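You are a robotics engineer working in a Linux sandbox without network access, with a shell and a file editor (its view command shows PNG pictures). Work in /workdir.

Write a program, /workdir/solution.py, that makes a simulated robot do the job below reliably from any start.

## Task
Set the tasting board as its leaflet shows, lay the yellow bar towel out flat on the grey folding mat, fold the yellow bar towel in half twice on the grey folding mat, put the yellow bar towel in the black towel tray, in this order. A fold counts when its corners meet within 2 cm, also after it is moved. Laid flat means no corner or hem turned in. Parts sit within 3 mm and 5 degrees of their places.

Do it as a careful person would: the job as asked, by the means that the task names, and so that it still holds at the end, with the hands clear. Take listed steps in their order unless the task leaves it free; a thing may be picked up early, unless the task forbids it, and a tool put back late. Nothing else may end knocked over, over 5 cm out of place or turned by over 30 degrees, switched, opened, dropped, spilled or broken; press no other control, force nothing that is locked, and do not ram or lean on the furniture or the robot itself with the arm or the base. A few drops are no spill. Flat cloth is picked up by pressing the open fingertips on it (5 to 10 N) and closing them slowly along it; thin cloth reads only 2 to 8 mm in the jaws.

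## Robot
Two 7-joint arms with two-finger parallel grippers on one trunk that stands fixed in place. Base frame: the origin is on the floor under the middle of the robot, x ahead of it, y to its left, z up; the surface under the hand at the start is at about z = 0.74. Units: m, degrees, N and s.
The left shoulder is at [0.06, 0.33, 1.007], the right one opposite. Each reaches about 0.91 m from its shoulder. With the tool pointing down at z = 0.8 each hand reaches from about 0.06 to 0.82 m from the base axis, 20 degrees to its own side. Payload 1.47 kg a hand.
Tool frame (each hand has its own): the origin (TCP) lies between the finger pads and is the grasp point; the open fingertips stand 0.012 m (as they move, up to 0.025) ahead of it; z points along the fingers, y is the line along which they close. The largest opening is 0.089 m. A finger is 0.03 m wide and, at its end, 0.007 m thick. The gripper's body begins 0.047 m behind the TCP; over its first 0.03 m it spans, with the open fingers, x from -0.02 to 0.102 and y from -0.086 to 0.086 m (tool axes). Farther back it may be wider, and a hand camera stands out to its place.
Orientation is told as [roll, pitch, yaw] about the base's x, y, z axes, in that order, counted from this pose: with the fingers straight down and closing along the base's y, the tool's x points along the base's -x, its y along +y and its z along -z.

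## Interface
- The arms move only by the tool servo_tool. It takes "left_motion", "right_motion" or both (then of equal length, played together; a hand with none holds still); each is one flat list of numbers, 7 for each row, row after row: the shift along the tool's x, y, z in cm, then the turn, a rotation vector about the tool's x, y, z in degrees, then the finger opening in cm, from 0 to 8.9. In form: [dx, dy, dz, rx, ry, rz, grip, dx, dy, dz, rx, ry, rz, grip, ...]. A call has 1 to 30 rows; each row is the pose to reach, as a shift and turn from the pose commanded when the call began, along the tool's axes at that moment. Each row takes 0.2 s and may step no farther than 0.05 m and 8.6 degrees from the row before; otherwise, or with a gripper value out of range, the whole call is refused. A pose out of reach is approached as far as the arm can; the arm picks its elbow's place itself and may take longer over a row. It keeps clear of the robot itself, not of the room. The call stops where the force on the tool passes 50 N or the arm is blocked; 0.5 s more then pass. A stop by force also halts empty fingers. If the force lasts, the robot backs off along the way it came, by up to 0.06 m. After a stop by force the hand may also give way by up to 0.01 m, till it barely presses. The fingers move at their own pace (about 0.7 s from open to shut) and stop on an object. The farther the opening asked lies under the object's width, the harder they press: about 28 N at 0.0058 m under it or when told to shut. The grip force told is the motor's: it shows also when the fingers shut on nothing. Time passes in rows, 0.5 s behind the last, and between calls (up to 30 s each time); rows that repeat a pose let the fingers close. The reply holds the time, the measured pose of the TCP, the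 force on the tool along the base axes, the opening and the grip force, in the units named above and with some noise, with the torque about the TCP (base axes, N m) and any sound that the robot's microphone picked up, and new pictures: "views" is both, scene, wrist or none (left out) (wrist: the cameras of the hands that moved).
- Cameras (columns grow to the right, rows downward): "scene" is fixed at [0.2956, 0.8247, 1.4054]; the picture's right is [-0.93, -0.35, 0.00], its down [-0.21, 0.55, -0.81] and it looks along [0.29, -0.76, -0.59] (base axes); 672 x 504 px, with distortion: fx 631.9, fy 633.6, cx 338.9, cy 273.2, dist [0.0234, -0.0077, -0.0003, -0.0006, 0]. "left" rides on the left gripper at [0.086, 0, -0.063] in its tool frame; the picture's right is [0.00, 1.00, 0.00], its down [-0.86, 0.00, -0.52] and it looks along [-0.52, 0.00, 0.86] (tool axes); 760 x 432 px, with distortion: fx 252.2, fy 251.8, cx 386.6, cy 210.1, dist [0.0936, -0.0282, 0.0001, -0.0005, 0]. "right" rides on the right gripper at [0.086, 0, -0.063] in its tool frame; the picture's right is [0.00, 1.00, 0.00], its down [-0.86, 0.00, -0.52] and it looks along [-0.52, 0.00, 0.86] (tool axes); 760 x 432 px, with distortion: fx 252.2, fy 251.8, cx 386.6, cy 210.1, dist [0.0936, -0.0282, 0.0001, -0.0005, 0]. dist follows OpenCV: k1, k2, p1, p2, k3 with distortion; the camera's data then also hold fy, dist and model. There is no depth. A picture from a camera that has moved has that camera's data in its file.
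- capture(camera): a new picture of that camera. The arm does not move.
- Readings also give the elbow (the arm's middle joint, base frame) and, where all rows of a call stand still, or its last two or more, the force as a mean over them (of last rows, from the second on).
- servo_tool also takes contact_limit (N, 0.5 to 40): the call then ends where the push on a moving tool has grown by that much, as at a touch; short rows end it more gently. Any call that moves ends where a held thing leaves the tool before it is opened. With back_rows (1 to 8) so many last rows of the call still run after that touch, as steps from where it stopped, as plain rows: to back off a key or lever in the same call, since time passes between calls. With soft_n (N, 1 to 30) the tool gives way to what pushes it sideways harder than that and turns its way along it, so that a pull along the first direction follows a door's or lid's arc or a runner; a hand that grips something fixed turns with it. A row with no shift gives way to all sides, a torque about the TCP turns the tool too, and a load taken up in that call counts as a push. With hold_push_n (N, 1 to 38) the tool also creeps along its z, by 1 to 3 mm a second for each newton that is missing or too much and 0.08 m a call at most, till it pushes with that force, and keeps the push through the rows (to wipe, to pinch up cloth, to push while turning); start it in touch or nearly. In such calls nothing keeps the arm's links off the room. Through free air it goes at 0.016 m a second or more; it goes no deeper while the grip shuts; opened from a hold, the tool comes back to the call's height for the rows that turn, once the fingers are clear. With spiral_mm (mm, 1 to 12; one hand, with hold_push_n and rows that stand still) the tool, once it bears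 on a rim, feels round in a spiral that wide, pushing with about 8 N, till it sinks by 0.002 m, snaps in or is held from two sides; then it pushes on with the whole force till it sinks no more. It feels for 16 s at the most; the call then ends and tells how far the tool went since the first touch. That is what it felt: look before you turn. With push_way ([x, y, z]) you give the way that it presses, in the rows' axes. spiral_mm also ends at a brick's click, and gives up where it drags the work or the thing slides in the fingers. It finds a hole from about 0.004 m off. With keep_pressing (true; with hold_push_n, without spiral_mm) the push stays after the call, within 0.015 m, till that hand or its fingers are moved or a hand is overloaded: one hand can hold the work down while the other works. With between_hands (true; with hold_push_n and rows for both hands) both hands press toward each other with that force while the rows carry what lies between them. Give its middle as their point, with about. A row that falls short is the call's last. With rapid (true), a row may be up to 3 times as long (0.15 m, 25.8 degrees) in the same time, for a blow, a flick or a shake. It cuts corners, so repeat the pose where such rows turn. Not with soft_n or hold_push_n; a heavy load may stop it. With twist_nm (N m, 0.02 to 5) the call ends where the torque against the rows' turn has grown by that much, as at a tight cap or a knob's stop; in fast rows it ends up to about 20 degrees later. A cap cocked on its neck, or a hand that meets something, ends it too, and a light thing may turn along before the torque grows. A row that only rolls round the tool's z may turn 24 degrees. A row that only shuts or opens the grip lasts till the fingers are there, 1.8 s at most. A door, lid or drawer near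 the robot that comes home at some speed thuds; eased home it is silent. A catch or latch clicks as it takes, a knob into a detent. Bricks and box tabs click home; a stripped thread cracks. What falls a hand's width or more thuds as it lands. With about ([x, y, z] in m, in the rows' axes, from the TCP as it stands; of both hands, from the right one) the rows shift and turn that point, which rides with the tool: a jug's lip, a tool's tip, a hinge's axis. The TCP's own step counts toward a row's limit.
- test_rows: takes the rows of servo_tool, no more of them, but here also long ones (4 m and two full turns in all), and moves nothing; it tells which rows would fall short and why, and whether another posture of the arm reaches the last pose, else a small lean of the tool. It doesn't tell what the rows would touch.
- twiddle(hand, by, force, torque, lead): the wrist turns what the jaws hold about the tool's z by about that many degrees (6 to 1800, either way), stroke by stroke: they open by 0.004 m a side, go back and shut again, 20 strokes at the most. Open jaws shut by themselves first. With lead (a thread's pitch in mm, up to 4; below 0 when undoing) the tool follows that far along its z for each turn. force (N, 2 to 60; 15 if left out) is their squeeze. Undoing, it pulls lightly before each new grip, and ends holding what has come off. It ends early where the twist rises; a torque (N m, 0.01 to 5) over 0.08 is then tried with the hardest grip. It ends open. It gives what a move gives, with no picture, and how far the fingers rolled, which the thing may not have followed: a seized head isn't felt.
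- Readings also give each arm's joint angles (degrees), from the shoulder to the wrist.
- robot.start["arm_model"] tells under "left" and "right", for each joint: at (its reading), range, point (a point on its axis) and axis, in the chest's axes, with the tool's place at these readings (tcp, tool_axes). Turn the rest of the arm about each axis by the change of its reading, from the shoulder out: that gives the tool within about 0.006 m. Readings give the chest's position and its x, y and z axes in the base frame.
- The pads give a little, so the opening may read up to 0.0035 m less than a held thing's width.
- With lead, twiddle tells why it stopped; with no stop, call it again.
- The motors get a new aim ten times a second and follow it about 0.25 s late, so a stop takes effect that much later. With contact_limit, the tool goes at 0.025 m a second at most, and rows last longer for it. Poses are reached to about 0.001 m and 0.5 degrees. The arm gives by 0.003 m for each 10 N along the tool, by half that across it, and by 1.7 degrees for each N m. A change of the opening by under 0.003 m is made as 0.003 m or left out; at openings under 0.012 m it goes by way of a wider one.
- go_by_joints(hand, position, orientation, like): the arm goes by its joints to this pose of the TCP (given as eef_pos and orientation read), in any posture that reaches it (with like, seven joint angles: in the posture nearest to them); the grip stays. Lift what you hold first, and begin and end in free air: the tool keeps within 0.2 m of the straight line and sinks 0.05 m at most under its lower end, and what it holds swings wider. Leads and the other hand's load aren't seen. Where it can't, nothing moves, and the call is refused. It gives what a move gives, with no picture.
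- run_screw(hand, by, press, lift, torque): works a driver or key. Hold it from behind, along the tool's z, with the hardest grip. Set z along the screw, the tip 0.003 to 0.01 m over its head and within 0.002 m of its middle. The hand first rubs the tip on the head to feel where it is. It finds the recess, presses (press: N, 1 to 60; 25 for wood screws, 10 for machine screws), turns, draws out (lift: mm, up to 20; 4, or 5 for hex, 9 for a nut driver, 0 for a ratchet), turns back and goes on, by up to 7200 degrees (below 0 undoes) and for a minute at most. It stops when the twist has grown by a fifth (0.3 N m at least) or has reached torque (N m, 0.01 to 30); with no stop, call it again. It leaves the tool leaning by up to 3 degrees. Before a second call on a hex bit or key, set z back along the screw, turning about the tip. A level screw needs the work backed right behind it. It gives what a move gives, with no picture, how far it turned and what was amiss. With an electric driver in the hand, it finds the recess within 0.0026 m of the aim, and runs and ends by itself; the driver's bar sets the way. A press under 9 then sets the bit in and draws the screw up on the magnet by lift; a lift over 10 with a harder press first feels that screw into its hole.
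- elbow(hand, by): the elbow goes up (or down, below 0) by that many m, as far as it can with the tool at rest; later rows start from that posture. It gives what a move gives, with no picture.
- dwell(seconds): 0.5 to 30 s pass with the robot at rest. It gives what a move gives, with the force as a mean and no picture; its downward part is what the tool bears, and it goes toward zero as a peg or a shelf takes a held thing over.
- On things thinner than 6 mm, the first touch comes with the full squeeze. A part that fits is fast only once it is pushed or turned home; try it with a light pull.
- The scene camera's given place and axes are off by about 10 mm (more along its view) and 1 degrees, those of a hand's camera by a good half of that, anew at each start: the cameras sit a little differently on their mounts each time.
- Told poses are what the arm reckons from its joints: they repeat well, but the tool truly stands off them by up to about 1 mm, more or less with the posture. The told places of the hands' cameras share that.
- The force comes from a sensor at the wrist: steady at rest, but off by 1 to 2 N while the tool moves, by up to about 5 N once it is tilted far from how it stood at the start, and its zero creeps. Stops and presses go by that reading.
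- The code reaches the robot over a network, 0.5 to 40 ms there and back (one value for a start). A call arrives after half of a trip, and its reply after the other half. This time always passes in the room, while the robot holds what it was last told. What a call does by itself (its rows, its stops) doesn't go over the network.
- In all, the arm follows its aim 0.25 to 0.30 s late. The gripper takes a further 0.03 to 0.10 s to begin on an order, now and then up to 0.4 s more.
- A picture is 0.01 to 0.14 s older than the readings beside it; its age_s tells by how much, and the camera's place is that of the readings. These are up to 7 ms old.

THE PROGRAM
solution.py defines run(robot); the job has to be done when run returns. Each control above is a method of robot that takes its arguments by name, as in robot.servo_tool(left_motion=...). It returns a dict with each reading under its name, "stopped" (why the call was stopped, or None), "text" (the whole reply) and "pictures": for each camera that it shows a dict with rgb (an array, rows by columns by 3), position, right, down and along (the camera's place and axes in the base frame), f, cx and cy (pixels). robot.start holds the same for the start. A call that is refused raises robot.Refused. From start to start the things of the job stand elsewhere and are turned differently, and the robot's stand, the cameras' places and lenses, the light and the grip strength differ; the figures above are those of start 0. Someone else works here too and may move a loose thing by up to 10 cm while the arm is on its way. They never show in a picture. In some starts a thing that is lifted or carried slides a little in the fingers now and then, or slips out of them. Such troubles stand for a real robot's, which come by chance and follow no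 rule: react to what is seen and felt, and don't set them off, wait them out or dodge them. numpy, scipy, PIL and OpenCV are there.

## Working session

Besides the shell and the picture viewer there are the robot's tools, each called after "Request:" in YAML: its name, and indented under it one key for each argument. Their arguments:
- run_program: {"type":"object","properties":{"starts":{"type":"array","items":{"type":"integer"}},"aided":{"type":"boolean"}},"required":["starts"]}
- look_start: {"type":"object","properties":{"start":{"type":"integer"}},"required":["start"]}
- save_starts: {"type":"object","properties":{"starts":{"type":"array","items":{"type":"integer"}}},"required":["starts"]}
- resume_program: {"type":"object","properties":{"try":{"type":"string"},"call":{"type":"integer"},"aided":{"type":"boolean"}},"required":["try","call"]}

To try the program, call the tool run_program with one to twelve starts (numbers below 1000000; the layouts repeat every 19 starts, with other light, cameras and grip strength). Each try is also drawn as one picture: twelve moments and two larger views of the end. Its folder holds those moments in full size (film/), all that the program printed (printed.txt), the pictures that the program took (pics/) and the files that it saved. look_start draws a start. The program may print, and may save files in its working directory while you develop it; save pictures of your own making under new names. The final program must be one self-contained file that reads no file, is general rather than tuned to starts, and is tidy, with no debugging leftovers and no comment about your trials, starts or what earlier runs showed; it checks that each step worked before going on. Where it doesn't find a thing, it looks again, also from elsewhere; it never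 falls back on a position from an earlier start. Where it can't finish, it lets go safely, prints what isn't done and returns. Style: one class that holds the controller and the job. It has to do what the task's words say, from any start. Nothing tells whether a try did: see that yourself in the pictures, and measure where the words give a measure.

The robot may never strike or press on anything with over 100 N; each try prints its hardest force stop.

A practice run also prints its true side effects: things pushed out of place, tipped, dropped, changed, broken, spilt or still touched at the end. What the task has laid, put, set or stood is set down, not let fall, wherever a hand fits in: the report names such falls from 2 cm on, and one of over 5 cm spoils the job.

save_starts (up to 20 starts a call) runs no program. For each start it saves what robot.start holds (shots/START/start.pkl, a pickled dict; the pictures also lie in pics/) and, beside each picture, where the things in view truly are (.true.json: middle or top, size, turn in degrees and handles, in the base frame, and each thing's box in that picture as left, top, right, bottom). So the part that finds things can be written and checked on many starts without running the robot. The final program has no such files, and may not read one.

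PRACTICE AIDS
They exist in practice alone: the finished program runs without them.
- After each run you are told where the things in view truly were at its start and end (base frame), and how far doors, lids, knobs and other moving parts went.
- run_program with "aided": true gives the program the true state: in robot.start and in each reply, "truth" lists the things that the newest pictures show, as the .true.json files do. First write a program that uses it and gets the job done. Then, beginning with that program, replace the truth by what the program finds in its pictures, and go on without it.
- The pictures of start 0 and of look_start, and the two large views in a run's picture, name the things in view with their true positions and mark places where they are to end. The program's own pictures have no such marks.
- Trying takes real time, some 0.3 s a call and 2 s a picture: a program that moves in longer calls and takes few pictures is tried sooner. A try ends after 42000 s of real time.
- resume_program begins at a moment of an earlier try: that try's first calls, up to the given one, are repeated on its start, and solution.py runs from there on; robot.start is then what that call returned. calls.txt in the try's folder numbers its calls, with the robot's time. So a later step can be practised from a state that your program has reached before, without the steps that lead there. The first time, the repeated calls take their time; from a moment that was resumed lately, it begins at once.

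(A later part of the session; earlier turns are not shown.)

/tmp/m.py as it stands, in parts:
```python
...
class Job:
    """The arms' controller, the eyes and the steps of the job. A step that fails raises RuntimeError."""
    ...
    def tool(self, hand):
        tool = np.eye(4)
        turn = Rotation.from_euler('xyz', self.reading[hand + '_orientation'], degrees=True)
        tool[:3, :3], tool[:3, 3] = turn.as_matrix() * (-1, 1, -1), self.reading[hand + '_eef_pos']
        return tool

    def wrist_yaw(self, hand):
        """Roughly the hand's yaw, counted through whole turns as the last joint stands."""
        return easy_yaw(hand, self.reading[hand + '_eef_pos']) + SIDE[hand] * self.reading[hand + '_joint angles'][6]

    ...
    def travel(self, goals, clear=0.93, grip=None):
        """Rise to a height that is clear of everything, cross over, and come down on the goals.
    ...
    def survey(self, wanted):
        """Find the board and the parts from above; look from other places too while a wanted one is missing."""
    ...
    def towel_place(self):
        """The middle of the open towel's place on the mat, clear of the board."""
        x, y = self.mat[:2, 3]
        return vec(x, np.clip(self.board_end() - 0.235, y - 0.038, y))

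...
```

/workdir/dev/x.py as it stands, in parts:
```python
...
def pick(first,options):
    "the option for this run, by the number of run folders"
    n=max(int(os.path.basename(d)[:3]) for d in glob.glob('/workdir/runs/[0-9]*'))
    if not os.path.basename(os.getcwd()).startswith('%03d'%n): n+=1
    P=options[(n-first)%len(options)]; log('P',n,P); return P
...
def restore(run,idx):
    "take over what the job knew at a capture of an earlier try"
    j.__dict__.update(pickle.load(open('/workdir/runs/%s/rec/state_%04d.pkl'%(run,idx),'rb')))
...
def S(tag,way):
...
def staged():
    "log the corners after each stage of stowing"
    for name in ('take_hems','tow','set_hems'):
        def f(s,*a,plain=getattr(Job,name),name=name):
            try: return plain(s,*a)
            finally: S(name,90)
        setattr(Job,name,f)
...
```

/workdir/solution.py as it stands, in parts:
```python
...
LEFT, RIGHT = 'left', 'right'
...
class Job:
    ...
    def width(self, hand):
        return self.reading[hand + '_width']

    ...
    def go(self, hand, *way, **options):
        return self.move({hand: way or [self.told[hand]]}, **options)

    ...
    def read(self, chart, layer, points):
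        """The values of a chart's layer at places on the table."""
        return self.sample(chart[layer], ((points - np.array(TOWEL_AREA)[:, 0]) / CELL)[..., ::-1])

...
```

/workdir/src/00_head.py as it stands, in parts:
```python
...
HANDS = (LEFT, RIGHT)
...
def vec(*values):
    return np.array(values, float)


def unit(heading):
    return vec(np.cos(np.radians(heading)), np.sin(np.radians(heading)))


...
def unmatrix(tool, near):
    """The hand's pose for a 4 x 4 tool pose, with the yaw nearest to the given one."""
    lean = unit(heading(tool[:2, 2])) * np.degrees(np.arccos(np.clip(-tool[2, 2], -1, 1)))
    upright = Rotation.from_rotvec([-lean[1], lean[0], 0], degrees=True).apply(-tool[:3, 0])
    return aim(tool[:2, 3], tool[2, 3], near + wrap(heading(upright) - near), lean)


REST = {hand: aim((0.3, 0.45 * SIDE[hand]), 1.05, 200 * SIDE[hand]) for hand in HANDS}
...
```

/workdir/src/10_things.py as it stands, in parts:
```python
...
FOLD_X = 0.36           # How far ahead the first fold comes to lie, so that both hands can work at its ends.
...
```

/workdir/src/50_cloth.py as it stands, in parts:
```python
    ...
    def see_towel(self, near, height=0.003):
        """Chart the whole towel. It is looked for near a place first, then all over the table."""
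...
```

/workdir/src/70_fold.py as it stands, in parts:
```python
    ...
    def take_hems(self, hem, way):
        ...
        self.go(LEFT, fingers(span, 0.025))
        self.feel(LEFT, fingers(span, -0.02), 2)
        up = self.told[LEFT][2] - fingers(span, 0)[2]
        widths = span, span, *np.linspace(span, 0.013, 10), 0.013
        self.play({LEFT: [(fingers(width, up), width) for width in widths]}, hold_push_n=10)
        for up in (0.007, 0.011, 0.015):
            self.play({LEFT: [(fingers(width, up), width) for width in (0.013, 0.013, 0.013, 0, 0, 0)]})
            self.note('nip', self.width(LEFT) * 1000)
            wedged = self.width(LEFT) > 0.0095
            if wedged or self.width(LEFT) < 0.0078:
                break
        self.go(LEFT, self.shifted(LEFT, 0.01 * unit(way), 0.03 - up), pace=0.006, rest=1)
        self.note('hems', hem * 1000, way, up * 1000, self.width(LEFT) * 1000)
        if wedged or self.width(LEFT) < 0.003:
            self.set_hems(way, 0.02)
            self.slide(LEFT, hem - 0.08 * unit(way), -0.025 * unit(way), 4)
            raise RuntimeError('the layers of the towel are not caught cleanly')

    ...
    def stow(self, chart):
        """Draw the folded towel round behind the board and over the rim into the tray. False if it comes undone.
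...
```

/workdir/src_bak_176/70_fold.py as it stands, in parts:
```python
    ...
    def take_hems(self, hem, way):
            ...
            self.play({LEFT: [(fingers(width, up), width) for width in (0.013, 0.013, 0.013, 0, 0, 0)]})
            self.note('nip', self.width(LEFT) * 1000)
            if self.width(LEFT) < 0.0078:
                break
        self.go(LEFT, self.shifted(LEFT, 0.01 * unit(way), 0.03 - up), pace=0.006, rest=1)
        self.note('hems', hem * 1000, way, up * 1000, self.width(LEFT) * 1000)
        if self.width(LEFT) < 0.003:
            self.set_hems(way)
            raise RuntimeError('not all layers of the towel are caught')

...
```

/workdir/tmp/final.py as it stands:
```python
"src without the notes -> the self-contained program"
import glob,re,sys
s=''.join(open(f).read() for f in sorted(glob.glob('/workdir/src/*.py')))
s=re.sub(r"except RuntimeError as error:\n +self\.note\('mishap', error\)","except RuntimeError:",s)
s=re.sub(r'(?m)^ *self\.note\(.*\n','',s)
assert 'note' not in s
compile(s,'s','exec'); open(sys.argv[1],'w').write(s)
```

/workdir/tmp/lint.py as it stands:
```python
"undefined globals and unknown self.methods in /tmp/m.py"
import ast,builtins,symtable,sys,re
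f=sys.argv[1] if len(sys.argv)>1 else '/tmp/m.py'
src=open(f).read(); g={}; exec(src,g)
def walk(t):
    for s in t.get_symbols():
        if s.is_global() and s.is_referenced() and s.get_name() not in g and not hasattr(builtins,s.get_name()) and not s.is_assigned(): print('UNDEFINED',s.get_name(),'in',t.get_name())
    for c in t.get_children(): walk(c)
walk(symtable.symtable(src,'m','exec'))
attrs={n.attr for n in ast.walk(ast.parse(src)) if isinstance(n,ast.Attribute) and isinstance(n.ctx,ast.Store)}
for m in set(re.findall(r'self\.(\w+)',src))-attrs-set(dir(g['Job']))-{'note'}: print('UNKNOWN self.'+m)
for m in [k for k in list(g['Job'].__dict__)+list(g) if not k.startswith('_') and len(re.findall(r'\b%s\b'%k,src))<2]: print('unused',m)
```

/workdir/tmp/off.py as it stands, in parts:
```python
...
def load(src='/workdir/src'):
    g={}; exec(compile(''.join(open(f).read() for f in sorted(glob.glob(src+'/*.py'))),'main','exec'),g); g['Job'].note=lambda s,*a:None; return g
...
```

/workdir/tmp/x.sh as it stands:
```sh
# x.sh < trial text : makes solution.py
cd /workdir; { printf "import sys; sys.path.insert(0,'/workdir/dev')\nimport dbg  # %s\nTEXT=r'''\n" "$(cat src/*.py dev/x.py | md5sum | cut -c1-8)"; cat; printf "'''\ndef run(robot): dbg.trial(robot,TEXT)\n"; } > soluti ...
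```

```bash
cd /workdir && grep -h "S creep\|S touch\|S crept" runs/*/log.txt | cut -c1-130 | head -24; grep -n "def slide" -A22 src/60_towel.py; grep -h "S end\|S slid" runs/1[78]*/log.txt | cut -c1-100 | tail -12
```

```text
#7 S touch [682 398 751] al [  6   5   2 -12] lat [ 3  7 -1 -8] z [18 14  8  5] max 24 w 0.0 88.7 F [0.2 0.8 1.3] tray [0.62, 0.30
#9 S crept [682 393 752] al [  6   5   2 -12] lat [ 3  7 -2 -8] z [19 15  9  5] max 25 w 0.0 88.7 F [0.4 1.4 3.2] tray [0.62, 0.30
#11 S crept [683 386 752] al [  5   4   1 -12] lat [ 3  7 -2 -8] z [19 15  9  5] max 24 w 0.0 88.7 F [0.4 1.5 2.8] tray [0.62, 0.3
#13 S creep (0.03, 0.025, 0.012, 4, 3) up 5.0 [684 387 750] al [  7   4   1 -13] lat [ 2  7 -2 -7] z [16 14  5  5] max 24 w 0.0 88
#19 S touch [685 387 750] al [  6   5   1 -13] lat [ 2  6 -2 -7] z [15 13  6  5] max 23 w 0.0 88.7 F [0.5 0.7 1.5] tray [0.62, 0.3
#21 S crept [685 381 750] al [  6   5   1 -13] lat [ 3  7 -1 -7] z [15 13  6  5] max 24 w 0.0 88.7 F [0.1 1.  1. ] tray [0.62, 0.3
#23 S crept [685 375 750] al [  6   5   1 -13] lat [ 3  6 -1 -7] z [15 13  6  5] max 23 w 0.0 88.7 F [0.2 1.  0.3] tray [0.62, 0.3
#25 S creep (0.03, 0.025, 0.012, 4, 1) up 5.1 [685 376 750] al [  7   5   1 -13] lat [ 2  6 -2 -7] z [15 13  5  5] max 24 w 0.0 88
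#7 S touch [785 341 747] al [  9 -12   2   1] lat [-5  3 -1  2] z [8 7 7 5] max 22 w 0.0 88.8 F [0.7 0.7 0.7] tray [0.72, 0.255]
#9 S crept [785 336 746] al [  8 -12   2   1] lat [-5  4 -1  3] z [7 7 7 5] max 21 w 0.0 88.8 F [0.9 1.6 2.9] tray [0.72, 0.255]
#11 S crept [784 328 746] al [  8 -12   2   1] lat [-5  3 -1  3] z [7 7 7 5] max 21 w 0.0 88.8 F [0.8 1.7 2.9] tray [0.72, 0.255]
#13 S creep (0.03, 0.025, 0.012, 4, 3) up 6.0 [784 328 748] al [  7 -11   2   1] lat [-5  3 -2  2] z [11  8  6  5] max 19 w 0.0 88
#19 S touch [786 328 746] al [  9 -11   2   1] lat [-5  3 -2  2] z [7 7 7 5] max 21 w 0.0 88.8 F [0.9 0.5 1. ] tray [0.72, 0.255]
#21 S crept [784 322 746] al [  9 -12   2   2] lat [-5  4 -1  3] z [7 7 7 5] max 21 w 0.0 88.8 F [0.6 1.2 1.7] tray [0.72, 0.255]
#23 S crept [784 316 746] al [  9 -12   2   1] lat [-5  4 -2  2] z [7 7 7 5] max 22 w 0.0 88.8 F [0.5 1.2 1.2] tray [0.72, 0.255]
#25 S creep (0.03, 0.025, 0.012, 4, 1) up 5.6 [784 318 748] al [  7 -11   2   1] lat [-5  3 -2  2] z [11  8  6  5] max 19 w 0.0 88
49:    def slide(self, hand, xy, shift, force):
50-        """Press the open fingertips on the towel at a place, and shift it as it lies."""
51-        spot = {hand: (xy, easy_yaw(hand, xy) + wrap(heading(shift) - easy_yaw(hand, xy), 180))}
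52-        self.clear_way(hand)
53-        self.hover(spot, 0.06)
54-        self.touch_down(spot, 0.06)
55-        self.play(self.steps({hand: [self.told[hand], self.shifted(hand, shift)]}, pace=0.008), hold_push_n=force)
56-        self.go(hand, self.shifted(hand, up=0.08), pace=0.02)
57-
58-    def sweep(self, ways, **options):
59-        """Move hands that hold the towel. If one loses it they go on; False once neither has it."""
60-        for _ in range(3):
61-            if self.move(ways, **options) or not any(map(self.holds, ways)):
62-                break
63-            lead = next(iter(ways))
64-            last = np.argmin([norm(pose[:3] - self.told[lead][:3]) for pose in ways[lead]])
65-            ways = {hand: way[min(last + 1, len(way) - 1):] for hand, way in ways.items()}
66-        return any(map(self.holds, ways))
67-
68-    def let_go(self):
69-        """Set down whatever the hands hold, and draw them back."""
70-        for hand in HANDS:
71-            if self.holds(hand) or (self.held and hand == LEFT):
#217 S end [732 361 748] al [ 1  1  1 -2] lat [ 1  0  0 -1] z [13  7  6  5] max 8 w 88.9 88.9 F [-0.
#205 S end [734 362 747] al [ 1  1  0 -4] lat [ 0 -2  2  2] z [11  6  6  5] max 8 w 88.3 88.8 F [0.6
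#191 S end [729 361 750] al [ 2 -5  3  1] lat [-2 -5  2  3] z [14 15  7  5] max 14 w 88.6 88.9 F [-0
#202 S end [790 359 747] al [ 3  1 -1 -3] lat [-2 -2  3  1] z [10  5  6  6] max 7 w 88.7 88.7 F [ 0.
#210 S end [683 411 748] al [ 2  1 -1 -2] lat [ 3  0 -1 -3] z [12  7  6  5] max 10 w 88.7 88.7 F [0.
#203 S end [776 320 756] al [-58 -33  51  39] lat [-1  0  4 -1] z [13 36  8  5] max 109 w 88.8 88.3 
#195 S end [680 416 750] al [ 1 -6  4  0] lat [ 2 -2  0 -2] z [12 13  8  5] max 11 w 88.7 88.7 F [ 0
#237 S end [728 359 751] al [ 2 -7  4  2] lat [ 1  0  1 -3] z [16 15  7  5] max 13 w 88.8 88.8 F [ 0
#203 S end [735 358 748] al [ 2 -1  0  0] lat [ 2  0 -2 -1] z [11  8  6  5] max 7 w 88.8 88.3 F [ 0.
#218 S end [676 409 751] al [ 2 -2  3 -2] lat [ 0  3  0 -1] z [17 15  7  5] max 12 w 88.8 88.8 F [-0
#192 S end [737 360 751] al [ 2 -1  0  0] lat [-2  3 -2  1] z [17 15  6  5] max 12 w 88.8 88.8 F [ 0
#29 S end [771 367 750] al [ 4 -3  4 -6] lat [ 0 -1  3 -2] z [14 15  8  5] max 13 w 88.8 88.3 F [-0.
```

```bash
cd /workdir && sed -i 's/        if wedged or self.width(LEFT) < 0.003:/        if self.width(LEFT) < 0.003:/' src/70_fold.py && sh tmp/x.sh <<'E'
restore('190_start551',21); j.told={h:unmatrix(j.tool(h),j.wrist_yaw(h)) for h in HANDS}
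off=pick(194,[.02,.004,0])
plain=Job.take_hems
Job.take_hems=lambda s,hem,way: plain(s,hem+off*unit(way-90),way)
staged()
chart=j.see_towel(vec(FOLD_X + 0.07, j.towel_place()[1]),.01); S('before',90)
log(j.stow(chart)); S('end',90); j.travel(REST)
E
```

```text
(no output)
```

Request:
resume_program:
  try: "188_start551"
  call: 363
  aided: true

```text
start 551: the program ran to its end; ended at 775 s after 42 calls; force stops 0; side effects: none; picture: runs/194_start551/film.png
truly, at the start (base frame, m): tasting board middle [0.52, 0.165, 0.752], turned -94.0 degrees; orange tasting cup middle [0.397, 0.114, 0.766], turned 87.0 degrees; orange name sign middle [0.336, 0.132, 0.78], turned -95.0 degrees; green tasting cup middle [0.402, 0.278, 0.766], turned 32.0 degrees; green name sign middle [0.297, 0.345, 0.78], turned 101.0 degrees; purple tasting cup middle [0.405, 0.195, 0.766], turned 90.0 degrees; purple name sign middle [0.54, 0.342, 0.78], turned 102.0 degrees; cocoa shaker middle [0.329, 0.018, 0.769], turned 163.0 degrees; yellow bar towel middle [0.714, -0.174, 0.745], its own corners [[0.669, 0.013, 0.741], [0.736, -0.127, 0.743], [0.731, -0.258, 0.744], [0.666, -0.054, 0.742]], 44% lying open; grey folding mat top [0.47, -0.25, 0.74], turned 90.0 degrees; black towel tray inside top [0.72, 0.205, 0.744], turned 90.0 degrees; black towel tray middle [0.72, 0.205, 0.752], turned -90.0 degrees
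truly, at the end (base frame, m): tasting board middle [0.52, 0.165, 0.752], turned -94.0 degrees; orange tasting cup middle [0.508, 0.255, 0.778], turned 43.0 degrees; orange name sign middle [0.564, 0.25, 0.789], turned -95.0 degrees; green tasting cup middle [0.504, 0.188, 0.778], turned -13.0 degrees; green name sign middle [0.559, 0.184, 0.789], turned 86.0 degrees; purple tasting cup middle [0.498, 0.123, 0.778], turned 12.0 degrees; purple name sign middle [0.554, 0.118, 0.789], turned 86.0 degrees; cocoa shaker middle [0.54, 0.057, 0.781], turned 74.0 degrees; yellow bar towel middle [0.718, 0.217, 0.749], its own corners [[0.773, 0.327, 0.754], [0.771, 0.322, 0.753], [0.773, 0.317, 0.746], [0.772, 0.315, 0.745]], 26% lying open; grey folding mat top [0.47, -0.25, 0.74], turned 90.0 degrees; black towel tray inside top [0.72, 0.205, 0.744], turned 90.0 degrees; orange t-shirt middle [0.46, -0.655, 0.749], its own corners (two of the hem, then the upper outer ends) [[0.488, -0.639, 0.748], [0.566, -0.561, 0.755], [0.54, -0.879, 0.741], [0.561, -0.588, 0.748]], the middle of its top edge [0.584, -0.624, 0.742], 46% lying open; short post middle [0.575, 0.675, 0.779], turned 90.0 degrees
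```

Request:
resume_program:
  try: "188_start551"
  call: 363
  aided: true

```text
start 551: the program ran to its end; ended at 772 s after 40 calls; force stops 0; side effects: none; picture: runs/195_start551/film.png
truly, at the start (base frame, m): tasting board middle [0.52, 0.165, 0.752], turned -94.0 degrees; orange tasting cup middle [0.397, 0.114, 0.766], turned 87.0 degrees; orange name sign middle [0.336, 0.132, 0.78], turned -95.0 degrees; green tasting cup middle [0.402, 0.278, 0.766], turned 32.0 degrees; green name sign middle [0.297, 0.345, 0.78], turned 101.0 degrees; purple tasting cup middle [0.405, 0.195, 0.766], turned 90.0 degrees; purple name sign middle [0.54, 0.342, 0.78], turned 102.0 degrees; cocoa shaker middle [0.329, 0.018, 0.769], turned 163.0 degrees; yellow bar towel middle [0.714, -0.174, 0.745], its own corners [[0.669, 0.013, 0.741], [0.736, -0.127, 0.743], [0.731, -0.258, 0.744], [0.666, -0.054, 0.742]], 44% lying open; grey folding mat top [0.47, -0.25, 0.74], turned 90.0 degrees; black towel tray inside top [0.72, 0.205, 0.744], turned 90.0 degrees; black towel tray middle [0.72, 0.205, 0.752], turned -90.0 degrees
truly, at the end (base frame, m): tasting board middle [0.52, 0.165, 0.752], turned -94.0 degrees; orange tasting cup middle [0.508, 0.255, 0.778], turned 43.0 degrees; orange name sign middle [0.564, 0.25, 0.789], turned -95.0 degrees; green tasting cup middle [0.504, 0.188, 0.778], turned -13.0 degrees; green name sign middle [0.559, 0.184, 0.789], turned 86.0 degrees; purple tasting cup middle [0.498, 0.123, 0.778], turned 12.0 degrees; purple name sign middle [0.554, 0.118, 0.789], turned 86.0 degrees; cocoa shaker middle [0.54, 0.057, 0.781], turned 74.0 degrees; yellow bar towel middle [0.719, 0.215, 0.749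], its own corners [[0.785, 0.315, 0.755], [0.783, 0.313, 0.753], [0.785, 0.309, 0.746], [0.783, 0.306, 0.745]], 26% lying open; grey folding mat top [0.47, -0.25, 0.74], turned 90.0 degrees; black towel tray inside top [0.72, 0.205, 0.744], turned 90.0 degrees; orange t-shirt middle [0.46, -0.655, 0.749], its own corners (two of the hem, then the upper outer ends) [[0.488, -0.639, 0.748], [0.566, -0.561, 0.755], [0.54, -0.879, 0.741], [0.561, -0.588, 0.748]], the middle of its top edge [0.584, -0.624, 0.742], 46% lying open; short post middle [0.575, 0.675, 0.779], turned 90.0 degrees
```

Request:
resume_program:
  try: "188_start551"
  call: 363
  aided: true

```text
start 551: the program ran to its end; ended at 772 s after 40 calls; force stops 0; side effects: none; picture: runs/196_start551/film.png
truly, at the start (base frame, m): tasting board middle [0.52, 0.165, 0.752], turned -94.0 degrees; orange tasting cup middle [0.397, 0.114, 0.766], turned 87.0 degrees; orange name sign middle [0.336, 0.132, 0.78], turned -95.0 degrees; green tasting cup middle [0.402, 0.278, 0.766], turned 32.0 degrees; green name sign middle [0.297, 0.345, 0.78], turned 101.0 degrees; purple tasting cup middle [0.405, 0.195, 0.766], turned 90.0 degrees; purple name sign middle [0.54, 0.342, 0.78], turned 102.0 degrees; cocoa shaker middle [0.329, 0.018, 0.769], turned 163.0 degrees; yellow bar towel middle [0.714, -0.174, 0.745], its own corners [[0.669, 0.013, 0.741], [0.736, -0.127, 0.743], [0.731, -0.258, 0.744], [0.666, -0.054, 0.742]], 44% lying open; grey folding mat top [0.47, -0.25, 0.74], turned 90.0 degrees; black towel tray inside top [0.72, 0.205, 0.744], turned 90.0 degrees; black towel tray middle [0.72, 0.205, 0.752], turned -90.0 degrees
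truly, at the end (base frame, m): tasting board middle [0.52, 0.165, 0.752], turned -94.0 degrees; orange tasting cup middle [0.508, 0.255, 0.778], turned 43.0 degrees; orange name sign middle [0.564, 0.25, 0.789], turned -95.0 degrees; green tasting cup middle [0.504, 0.188, 0.778], turned -13.0 degrees; green name sign middle [0.559, 0.184, 0.789], turned 86.0 degrees; purple tasting cup middle [0.498, 0.123, 0.778], turned 12.0 degrees; purple name sign middle [0.554, 0.118, 0.789], turned 86.0 degrees; cocoa shaker middle [0.54, 0.057, 0.781], turned 74.0 degrees; yellow bar towel middle [0.719, 0.215, 0.749], its own corners [[0.78, 0.316, 0.751], [0.774, 0.317, 0.753], [0.78, 0.31, 0.746], [0.781, 0.308, 0.745]], 27% lying open; grey folding mat top [0.47, -0.25, 0.74], turned 90.0 degrees; black towel tray inside top [0.72, 0.205, 0.744], turned 90.0 degrees; orange t-shirt middle [0.46, -0.655, 0.749], its own corners (two of the hem, then the upper outer ends) [[0.488, -0.639, 0.748], [0.566, -0.561, 0.755], [0.54, -0.879, 0.741], [0.561, -0.588, 0.748]], the middle of its top edge [0.584, -0.624, 0.742], 46% lying open; short post middle [0.575, 0.675, 0.779], turned 90.0 degrees
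```

```bash
cd /workdir && cp tmp/final_v3.py solution.py; cat runs/19[456]*/log.txt | cut -c1-130 | grep -v " look "
```

```text
P 194 0.02
#3 S before [ 487 -142  746] al [ 3  2 -4 -2] lat [ 0  3 -1 -1] z [10  8  3  1] max 10 w 88.7 88.7 F [-0.1 -0.1  0.5] tray [0, 0]
  t697 in tray size [145.513 219.268] 293.12
  t716 nip 8.8
  t717 nip 8.2
  t719 nip 8.2
  t721 hems [ 445.683 -143.017] 93.366 15.0 8.2
#16 S take_hems [ 483 -159  784] al [ 4  4 -3 -5] lat [-5  9 -2 -2] z [69 46 32 27] max 43 w 8.2 54.7 F [ 0.1 -0.3  0. ] tray [0, 
  t736 towed 89.943 7.1
#20 S tow [761 350 793] al [ 3  6 -4 -4] lat [-6  9 -2  0] z [80 56 41 35] max 45 w 7.1 54.7 F [ 0.2 -0.4  0.1] tray [0.72, 0.205]
#25 S set_hems [757 360 743] al [ 12   5  -6 -11] lat [-2  4 -2  0] z [1 3 4 3] max 22 w 49.6 54.7 F [0.5 0.3 0.8] tray [0.72, 0.2
  t748 in tray size [145.808 193.836] 258.48
  t769 in tray size [142.712 212.212] 286.48
True
#41 S end [772 320 750] al [ 7  2 -3 -5] lat [-1  1 -1  0] z [14 13  6  5] max 15 w 88.4 88.7 F [-0.6 -0.9  1.9] tray [0.72, 0.205
P 195 0.004
#3 S before [ 487 -142  746] al [ 3  2 -4 -2] lat [ 0  3 -1 -1] z [10  8  3  1] max 10 w 88.7 88.7 F [-0.4 -0.1  0.4] tray [0, 0]
  t697 in tray size [145.997 216.777] 292.6
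  t716 nip 10.9
  t719 hems [ 430.074 -143.217] 93.18 7.0 10.9
#14 S take_hems [ 481 -158  777] al [-21   9   7   6] lat [-7  2  0  4] z [59 37 28 22] max 47 w 10.9 54.7 F [ 0.  -0.6  0.1] tray
  t734 towed 89.656 6.8
#18 S tow [776 350 784] al [-16  11   4   0] lat [-9  3  2  2] z [69 51 32 26] max 47 w 6.8 54.7 F [ 0.2 -0.4  0.1] tray [0.72, 0.
#23 S set_hems [783 358 748] al [ 7  5 -4 -8] lat [-4  3 -1  2] z [13  7  7  7] max 17 w 49.6 54.7 F [0.7 0.  0.8] tray [0.72, 0.2
  t746 in tray size [146.277 192.904] 265.76
  t767 in tray size [141.803 212.329] 286.48
True
#39 S end [784 311 750] al [ 4  2 -2 -5] lat [-1  1 -1  1] z [15 13  6  5] max 13 w 88.4 88.7 F [-0.6 -0.8  1.9] tray [0.72, 0.205
P 196 0
#3 S before [ 487 -142  746] al [ 3  2 -4 -2] lat [ 0  3 -1 -1] z [10  8  3  1] max 10 w 88.7 88.7 F [-0.3 -0.1  0.3] tray [0, 0]
  t697 in tray size [145.681 219.136] 293.12
  t716 nip 11.2
  t718 hems [ 425.789 -143.011] 93.302 7.0 10.5
#14 S take_hems [ 478 -150  772] al [-1  3 -1 -2] lat [-2  4 -2  0] z [42 38 27 21] max 21 w 10.5 54.7 F [ 0.  -0.5  0. ] tray [0,
  t734 towed 89.58 7.1
#18 S tow [777 358 792] al [-6  3  3  1] lat [-11   9  -1   2] z [64 60 48 36] max 31 w 7.1 54.7 F [ 0.2 -0.3  0. ] tray [0.72, 0.
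#23 S set_hems [786 360 744] al [ 5  5 -1 -9] lat [-4  4  0  2] z [6 2 4 2] max 15 w 49.6 54.7 F [0.6 0.5 0.6] tray [0.72, 0.205]
  t746 in tray size [148.496 195.837] 263.36
  t766 in tray size [143.058 213.073] 285.52
True
#39 S end [779 313 749] al [ 3  4 -3 -5] lat [-1  5 -1 -2] z [11 13  6  5] max 13 w 88.4 88.7 F [-0.4 -0.6  2. ] tray [0.72, 0.205
```

```bash
cd /workdir && python - <<'E'
p='src/70_fold.py'; s=open(p).read()
a='''            wedged = self.width(LEFT) > 0.0095
            if wedged or self.width(LEFT) < 0.0078:
                break
'''
b='''            if not 0.0078 < self.width(LEFT) < 0.0095:     # A thicker bunch would spring out if it were let go.
                break
'''
assert a in s; s=s.replace(a,b).replace("the layers of the towel are not caught cleanly","not all layers of the towel are caught"); open(p,'w').write(s)
E
grep -l " nip 10\.\| nip 9\.[5-9]\| nip 1[1-3]\." runs/*/log.txt; grep -n -B6 -A4 "nip 10.4" runs/18*/log.txt | cut -c1-170; python tmp/final.py solution.py; python tmp/lint.py solution.py; awk 'length>120' solution.py; cp solution.py tmp/final_v4.py; head -3 $(dirname $(grep -l "nip 10.4" runs/18*/log.txt|head -1))/calls.txt; ls $(dirname $(grep -l "nip 10.4" runs/18*/log.txt|head -1))
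```

```text
runs/176_start521/log.txt
runs/179_start521/log.txt
runs/182_start521/log.txt
runs/190_start551/log.txt
runs/192_start551/log.txt
runs/193_start551/log.txt
runs/195_start551/log.txt
runs/196_start551/log.txt
runs/182_start521/log.txt-10-#14 look left [[484,-103,762],[483,-109,754],[488,-110,743],[488,-108,741]] top 768 open 0.25 d 10 2 21 12 20 13
runs/182_start521/log.txt-11-   w 54.8 F [-0.4 -0.5  0.4] tq [ 0.05 -0.07  0.04]
runs/182_start521/log.txt-12-#16 look left [[485,-131,785],[480,-124,774],[484,-122,760],[481,-119,750]] top 787 open 0.23 d 13 10 37 14 26 24
runs/182_start521/log.txt-13-   w 13.6 F [-0.5  2.5  9.2] tq [ 0.19  0.13 -0.02]
runs/182_start521/log.txt-14-#18 look left [[480,-142,792],[473,-122,771],[480,-126,762],[478,-124,751]] top 792 open 0.23 d 29 11 44 12 34 20
runs/182_start521/log.txt-15-   w 10.4 F [-0.3 -0.4  0.7] tq [ 0.07 -0.04  0.04]
runs/182_start521/log.txt:16:  t426 nip 10.4
runs/182_start521/log.txt-17-#20 look left [[481,-126,811],[471,-110,789],[478,-114,780],[476,-114,769]] top 812 open 0.23 d 28 11 43 12 33 21
runs/182_start521/log.txt-18-   w 10.0 F [-0.4 -0.4 -0.4] tq [ 0.05 -0.06  0.03]
runs/182_start521/log.txt-19-  t429 hems [ 427.711 -103.359] 92.49 7.0 10.0
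runs/182_start521/log.txt-20-#22 look left [[481,-141,804],[471,-116,787],[478,-117,777],[476,-115,766]] top 804 open 0.23 d 31 11 46 12 36 21
1 6.9 s servo_tool
2 7.6 s servo_tool
3 11.4 s servo_tool
calls.txt
film
film.png
log.txt
main.py
pics
printed.txt
rec
solution.py
```

```bash
cd /workdir && cat runs/182_start521/solution.py; head -4 runs/182_start521/log.txt | cut -c1-150; python - <<'E'
import pickle
print(pickle.load(open('/workdir/runs/182_start521/rec/0000_start.pkl','rb'))[2]['time_s'])
E
awk '$2>395 && $2<416' runs/176_start521/calls.txt
```

```text
import sys; sys.path.insert(0,'/workdir/dev')
import dbg  # 971c8817
TEXT=r'''
restore('179_start521',176)
Job.set_board=lambda s:s.survey([])
chart=j.see_towel(vec(FOLD_X + 0.07, j.towel_place()[1]),.01); S('before',90)
plain=Job.take_hems
def th(s,*a):
    stop=filmed()
    try: plain(s,*a)
    finally: stop(); S('took',90)
Job.take_hems=th
log(j.stow(chart)); S('end',90)
'''
def run(robot): dbg.trial(robot,TEXT)
#2 look right [[484,-102,760],[483,-108,754],[488,-109,743],[487,-108,741]] top 768 open 0.26 d 8 2 20 12 18 13
#3 S before [ 486 -107  750] al [ 5 -1 -2 -1] lat [ 2  3 -2 -1] z [20 14  3  1] max 20 w 88.8 88.8 F [-0.1 -0.2 -0.1] tray [0, 0]
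  t405 in tray size [143.69  211.279] 277.32
#7 look left [[484,-102,760],[483,-108,754],[488,-109,743],[487,-108,741]] top 768 open 0.26 d 8 2 20 12 18 13
403.9
243 395.4 s servo_tool
244 396.4 s servo_tool
245 402.8 s servo_tool
246 403.9 s servo_tool
247 405.0 s servo_tool
248 406.2 s servo_tool
249 410.3 s servo_tool
250 412.3 s servo_tool
251 414.4 s servo_tool
```

```bash
cd /workdir && sh tmp/x.sh <<'E'
restore('179_start521',176)
Job.set_board=lambda s:s.survey([])
staged()
chart=j.see_towel(vec(FOLD_X + 0.07, j.towel_place()[1]),.01); S('before',90)
log(j.stow(chart)); S('end',90); j.travel(REST)
E
awk '$2>399 && $2<406' runs/179_start521/calls.txt
```

```text
173 399.5 s servo_tool
174 401.6 s go_by_joints
175 403.9 s servo_tool
176 403.9 s capture
```

Request:
resume_program:
  try: "179_start521"
  call: 175
  aided: true

```text
start 521: the program ran to its end; ended at 482 s after 42 calls; force stops 0; side effects: none; picture: runs/197_start521/film.png
truly, at the start (base frame, m): tasting board middle [0.465, 0.11, 0.752], turned 91.0 degrees; orange tasting cup middle [0.345, 0.154, 0.766], turned 91.0 degrees; orange name sign middle [0.254, 0.303, 0.78], turned 66.0 degrees; green tasting cup middle [0.35, 0.36, 0.766], turned 62.0 degrees; green name sign middle [0.287, 0.183, 0.78], turned -108.0 degrees; purple tasting cup middle [0.352, 0.242, 0.766], turned 69.0 degrees; purple name sign middle [0.3, 0.071, 0.78], turned -131.0 degrees; cocoa shaker middle [0.363, 0.087, 0.769], turned 92.0 degrees; yellow bar towel middle [0.706, -0.099, 0.744], its own corners [[0.659, 0.087, 0.741], [0.73, -0.049, 0.743], [0.726, -0.18, 0.743], [0.657, 0.02, 0.742]], 44% lying open; grey folding mat top [0.42, -0.2, 0.74], turned 90.0 degrees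; black towel tray inside top [0.67, 0.255, 0.744], turned 90.0 degrees; black towel tray middle [0.67, 0.255, 0.752], turned -90.0 degrees
truly, at the end (base frame, m): tasting board middle [0.469, 0.154, 0.752], turned 87.0 degrees; orange tasting cup middle [0.345, 0.154, 0.766], turned 91.0 degrees; orange name sign middle [0.254, 0.303, 0.78], turned 66.0 degrees; green tasting cup middle [0.35, 0.36, 0.766], turned 62.0 degrees; green name sign middle [0.287, 0.183, 0.78], turned -108.0 degrees; purple tasting cup middle [0.352, 0.242, 0.766], turned 69.0 degrees; purple name sign middle [0.3, 0.071, 0.78], turned -131.0 degrees; cocoa shaker middle [0.363, 0.087, 0.769], turned 92.0 degrees; yellow bar towel middle [0.667, 0.27, 0.749], its own corners [[0.723, 0.378, 0.751], [0.721, 0.375, 0.751], [0.721, 0.367, 0.746], [0.722, 0.365, 0.745]], 27% lying open; grey folding mat top [0.42, -0.2, 0.74], turned 90.0 degrees; black towel tray inside top [0.67, 0.256, 0.744], turned 90.0 degrees; orange t-shirt middle [0.41, -0.605, 0.749], its own corners (two of the hem, then the upper outer ends) [[0.438, -0.589, 0.748], [0.516, -0.511, 0.755], [0.49, -0.829, 0.741], [0.511, -0.538, 0.748]], the middle of its top edge [0.534, -0.574, 0.742], 46% lying open; short post middle [0.525, 0.725, 0.779], turned 90.0 degrees
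```

```bash
cd /workdir && cp tmp/final_v4.py solution.py; cat runs/197*/log.txt | cut -c1-130 | grep -v " look "
```

```text
#3 S before [ 486 -107  750] al [ 5 -1 -2 -1] lat [ 2  3 -2 -1] z [20 14  3  1] max 20 w 88.8 88.8 F [-0.2 -0.2 -0.2] tray [0, 0]
  t405 in tray size [143.875 212.899] 279.04
  t425 nip 8.4
  t427 nip 8.8
  t429 nip 7.6
  t431 hems [ 427.972 -103.334] 92.386 15.0 7.6
#17 S take_hems [ 483 -118  783] al [-1  5 -1 -4] lat [-7  5  0  1] z [56 51 36 29] max 28 w 7.6 54.8 F [-0.4 -0.7 -0.6] tray [0, 
  t446 towed 89.508 6.8
#21 S tow [728 403 793] al [ 0  5  2 -6] lat [-8  5  3  1] z [66 63 47 36] max 31 w 6.8 54.8 F [-0.1 -0.9 -0.3] tray [0.67, 0.255]
#26 S set_hems [728 408 742] al [ 10   5  -2 -14] lat [-3  1  0  2] z [1 1 3 2] max 24 w 50.4 54.8 F [-0.3 -0.4  0.2] tray [0.67, 
  t456 in tray size [145.558 192.703] 259.36
  t476 in tray size [145.534 214.225] 289.68
True
#41 S end [722 371 748] al [ 7  4 -4 -6] lat [-1  1  1  0] z [11 11  6  5] max 14 w 88.8 88.8 F [-0.1 -0.4  0.1] tray [0.67, 0.256
```

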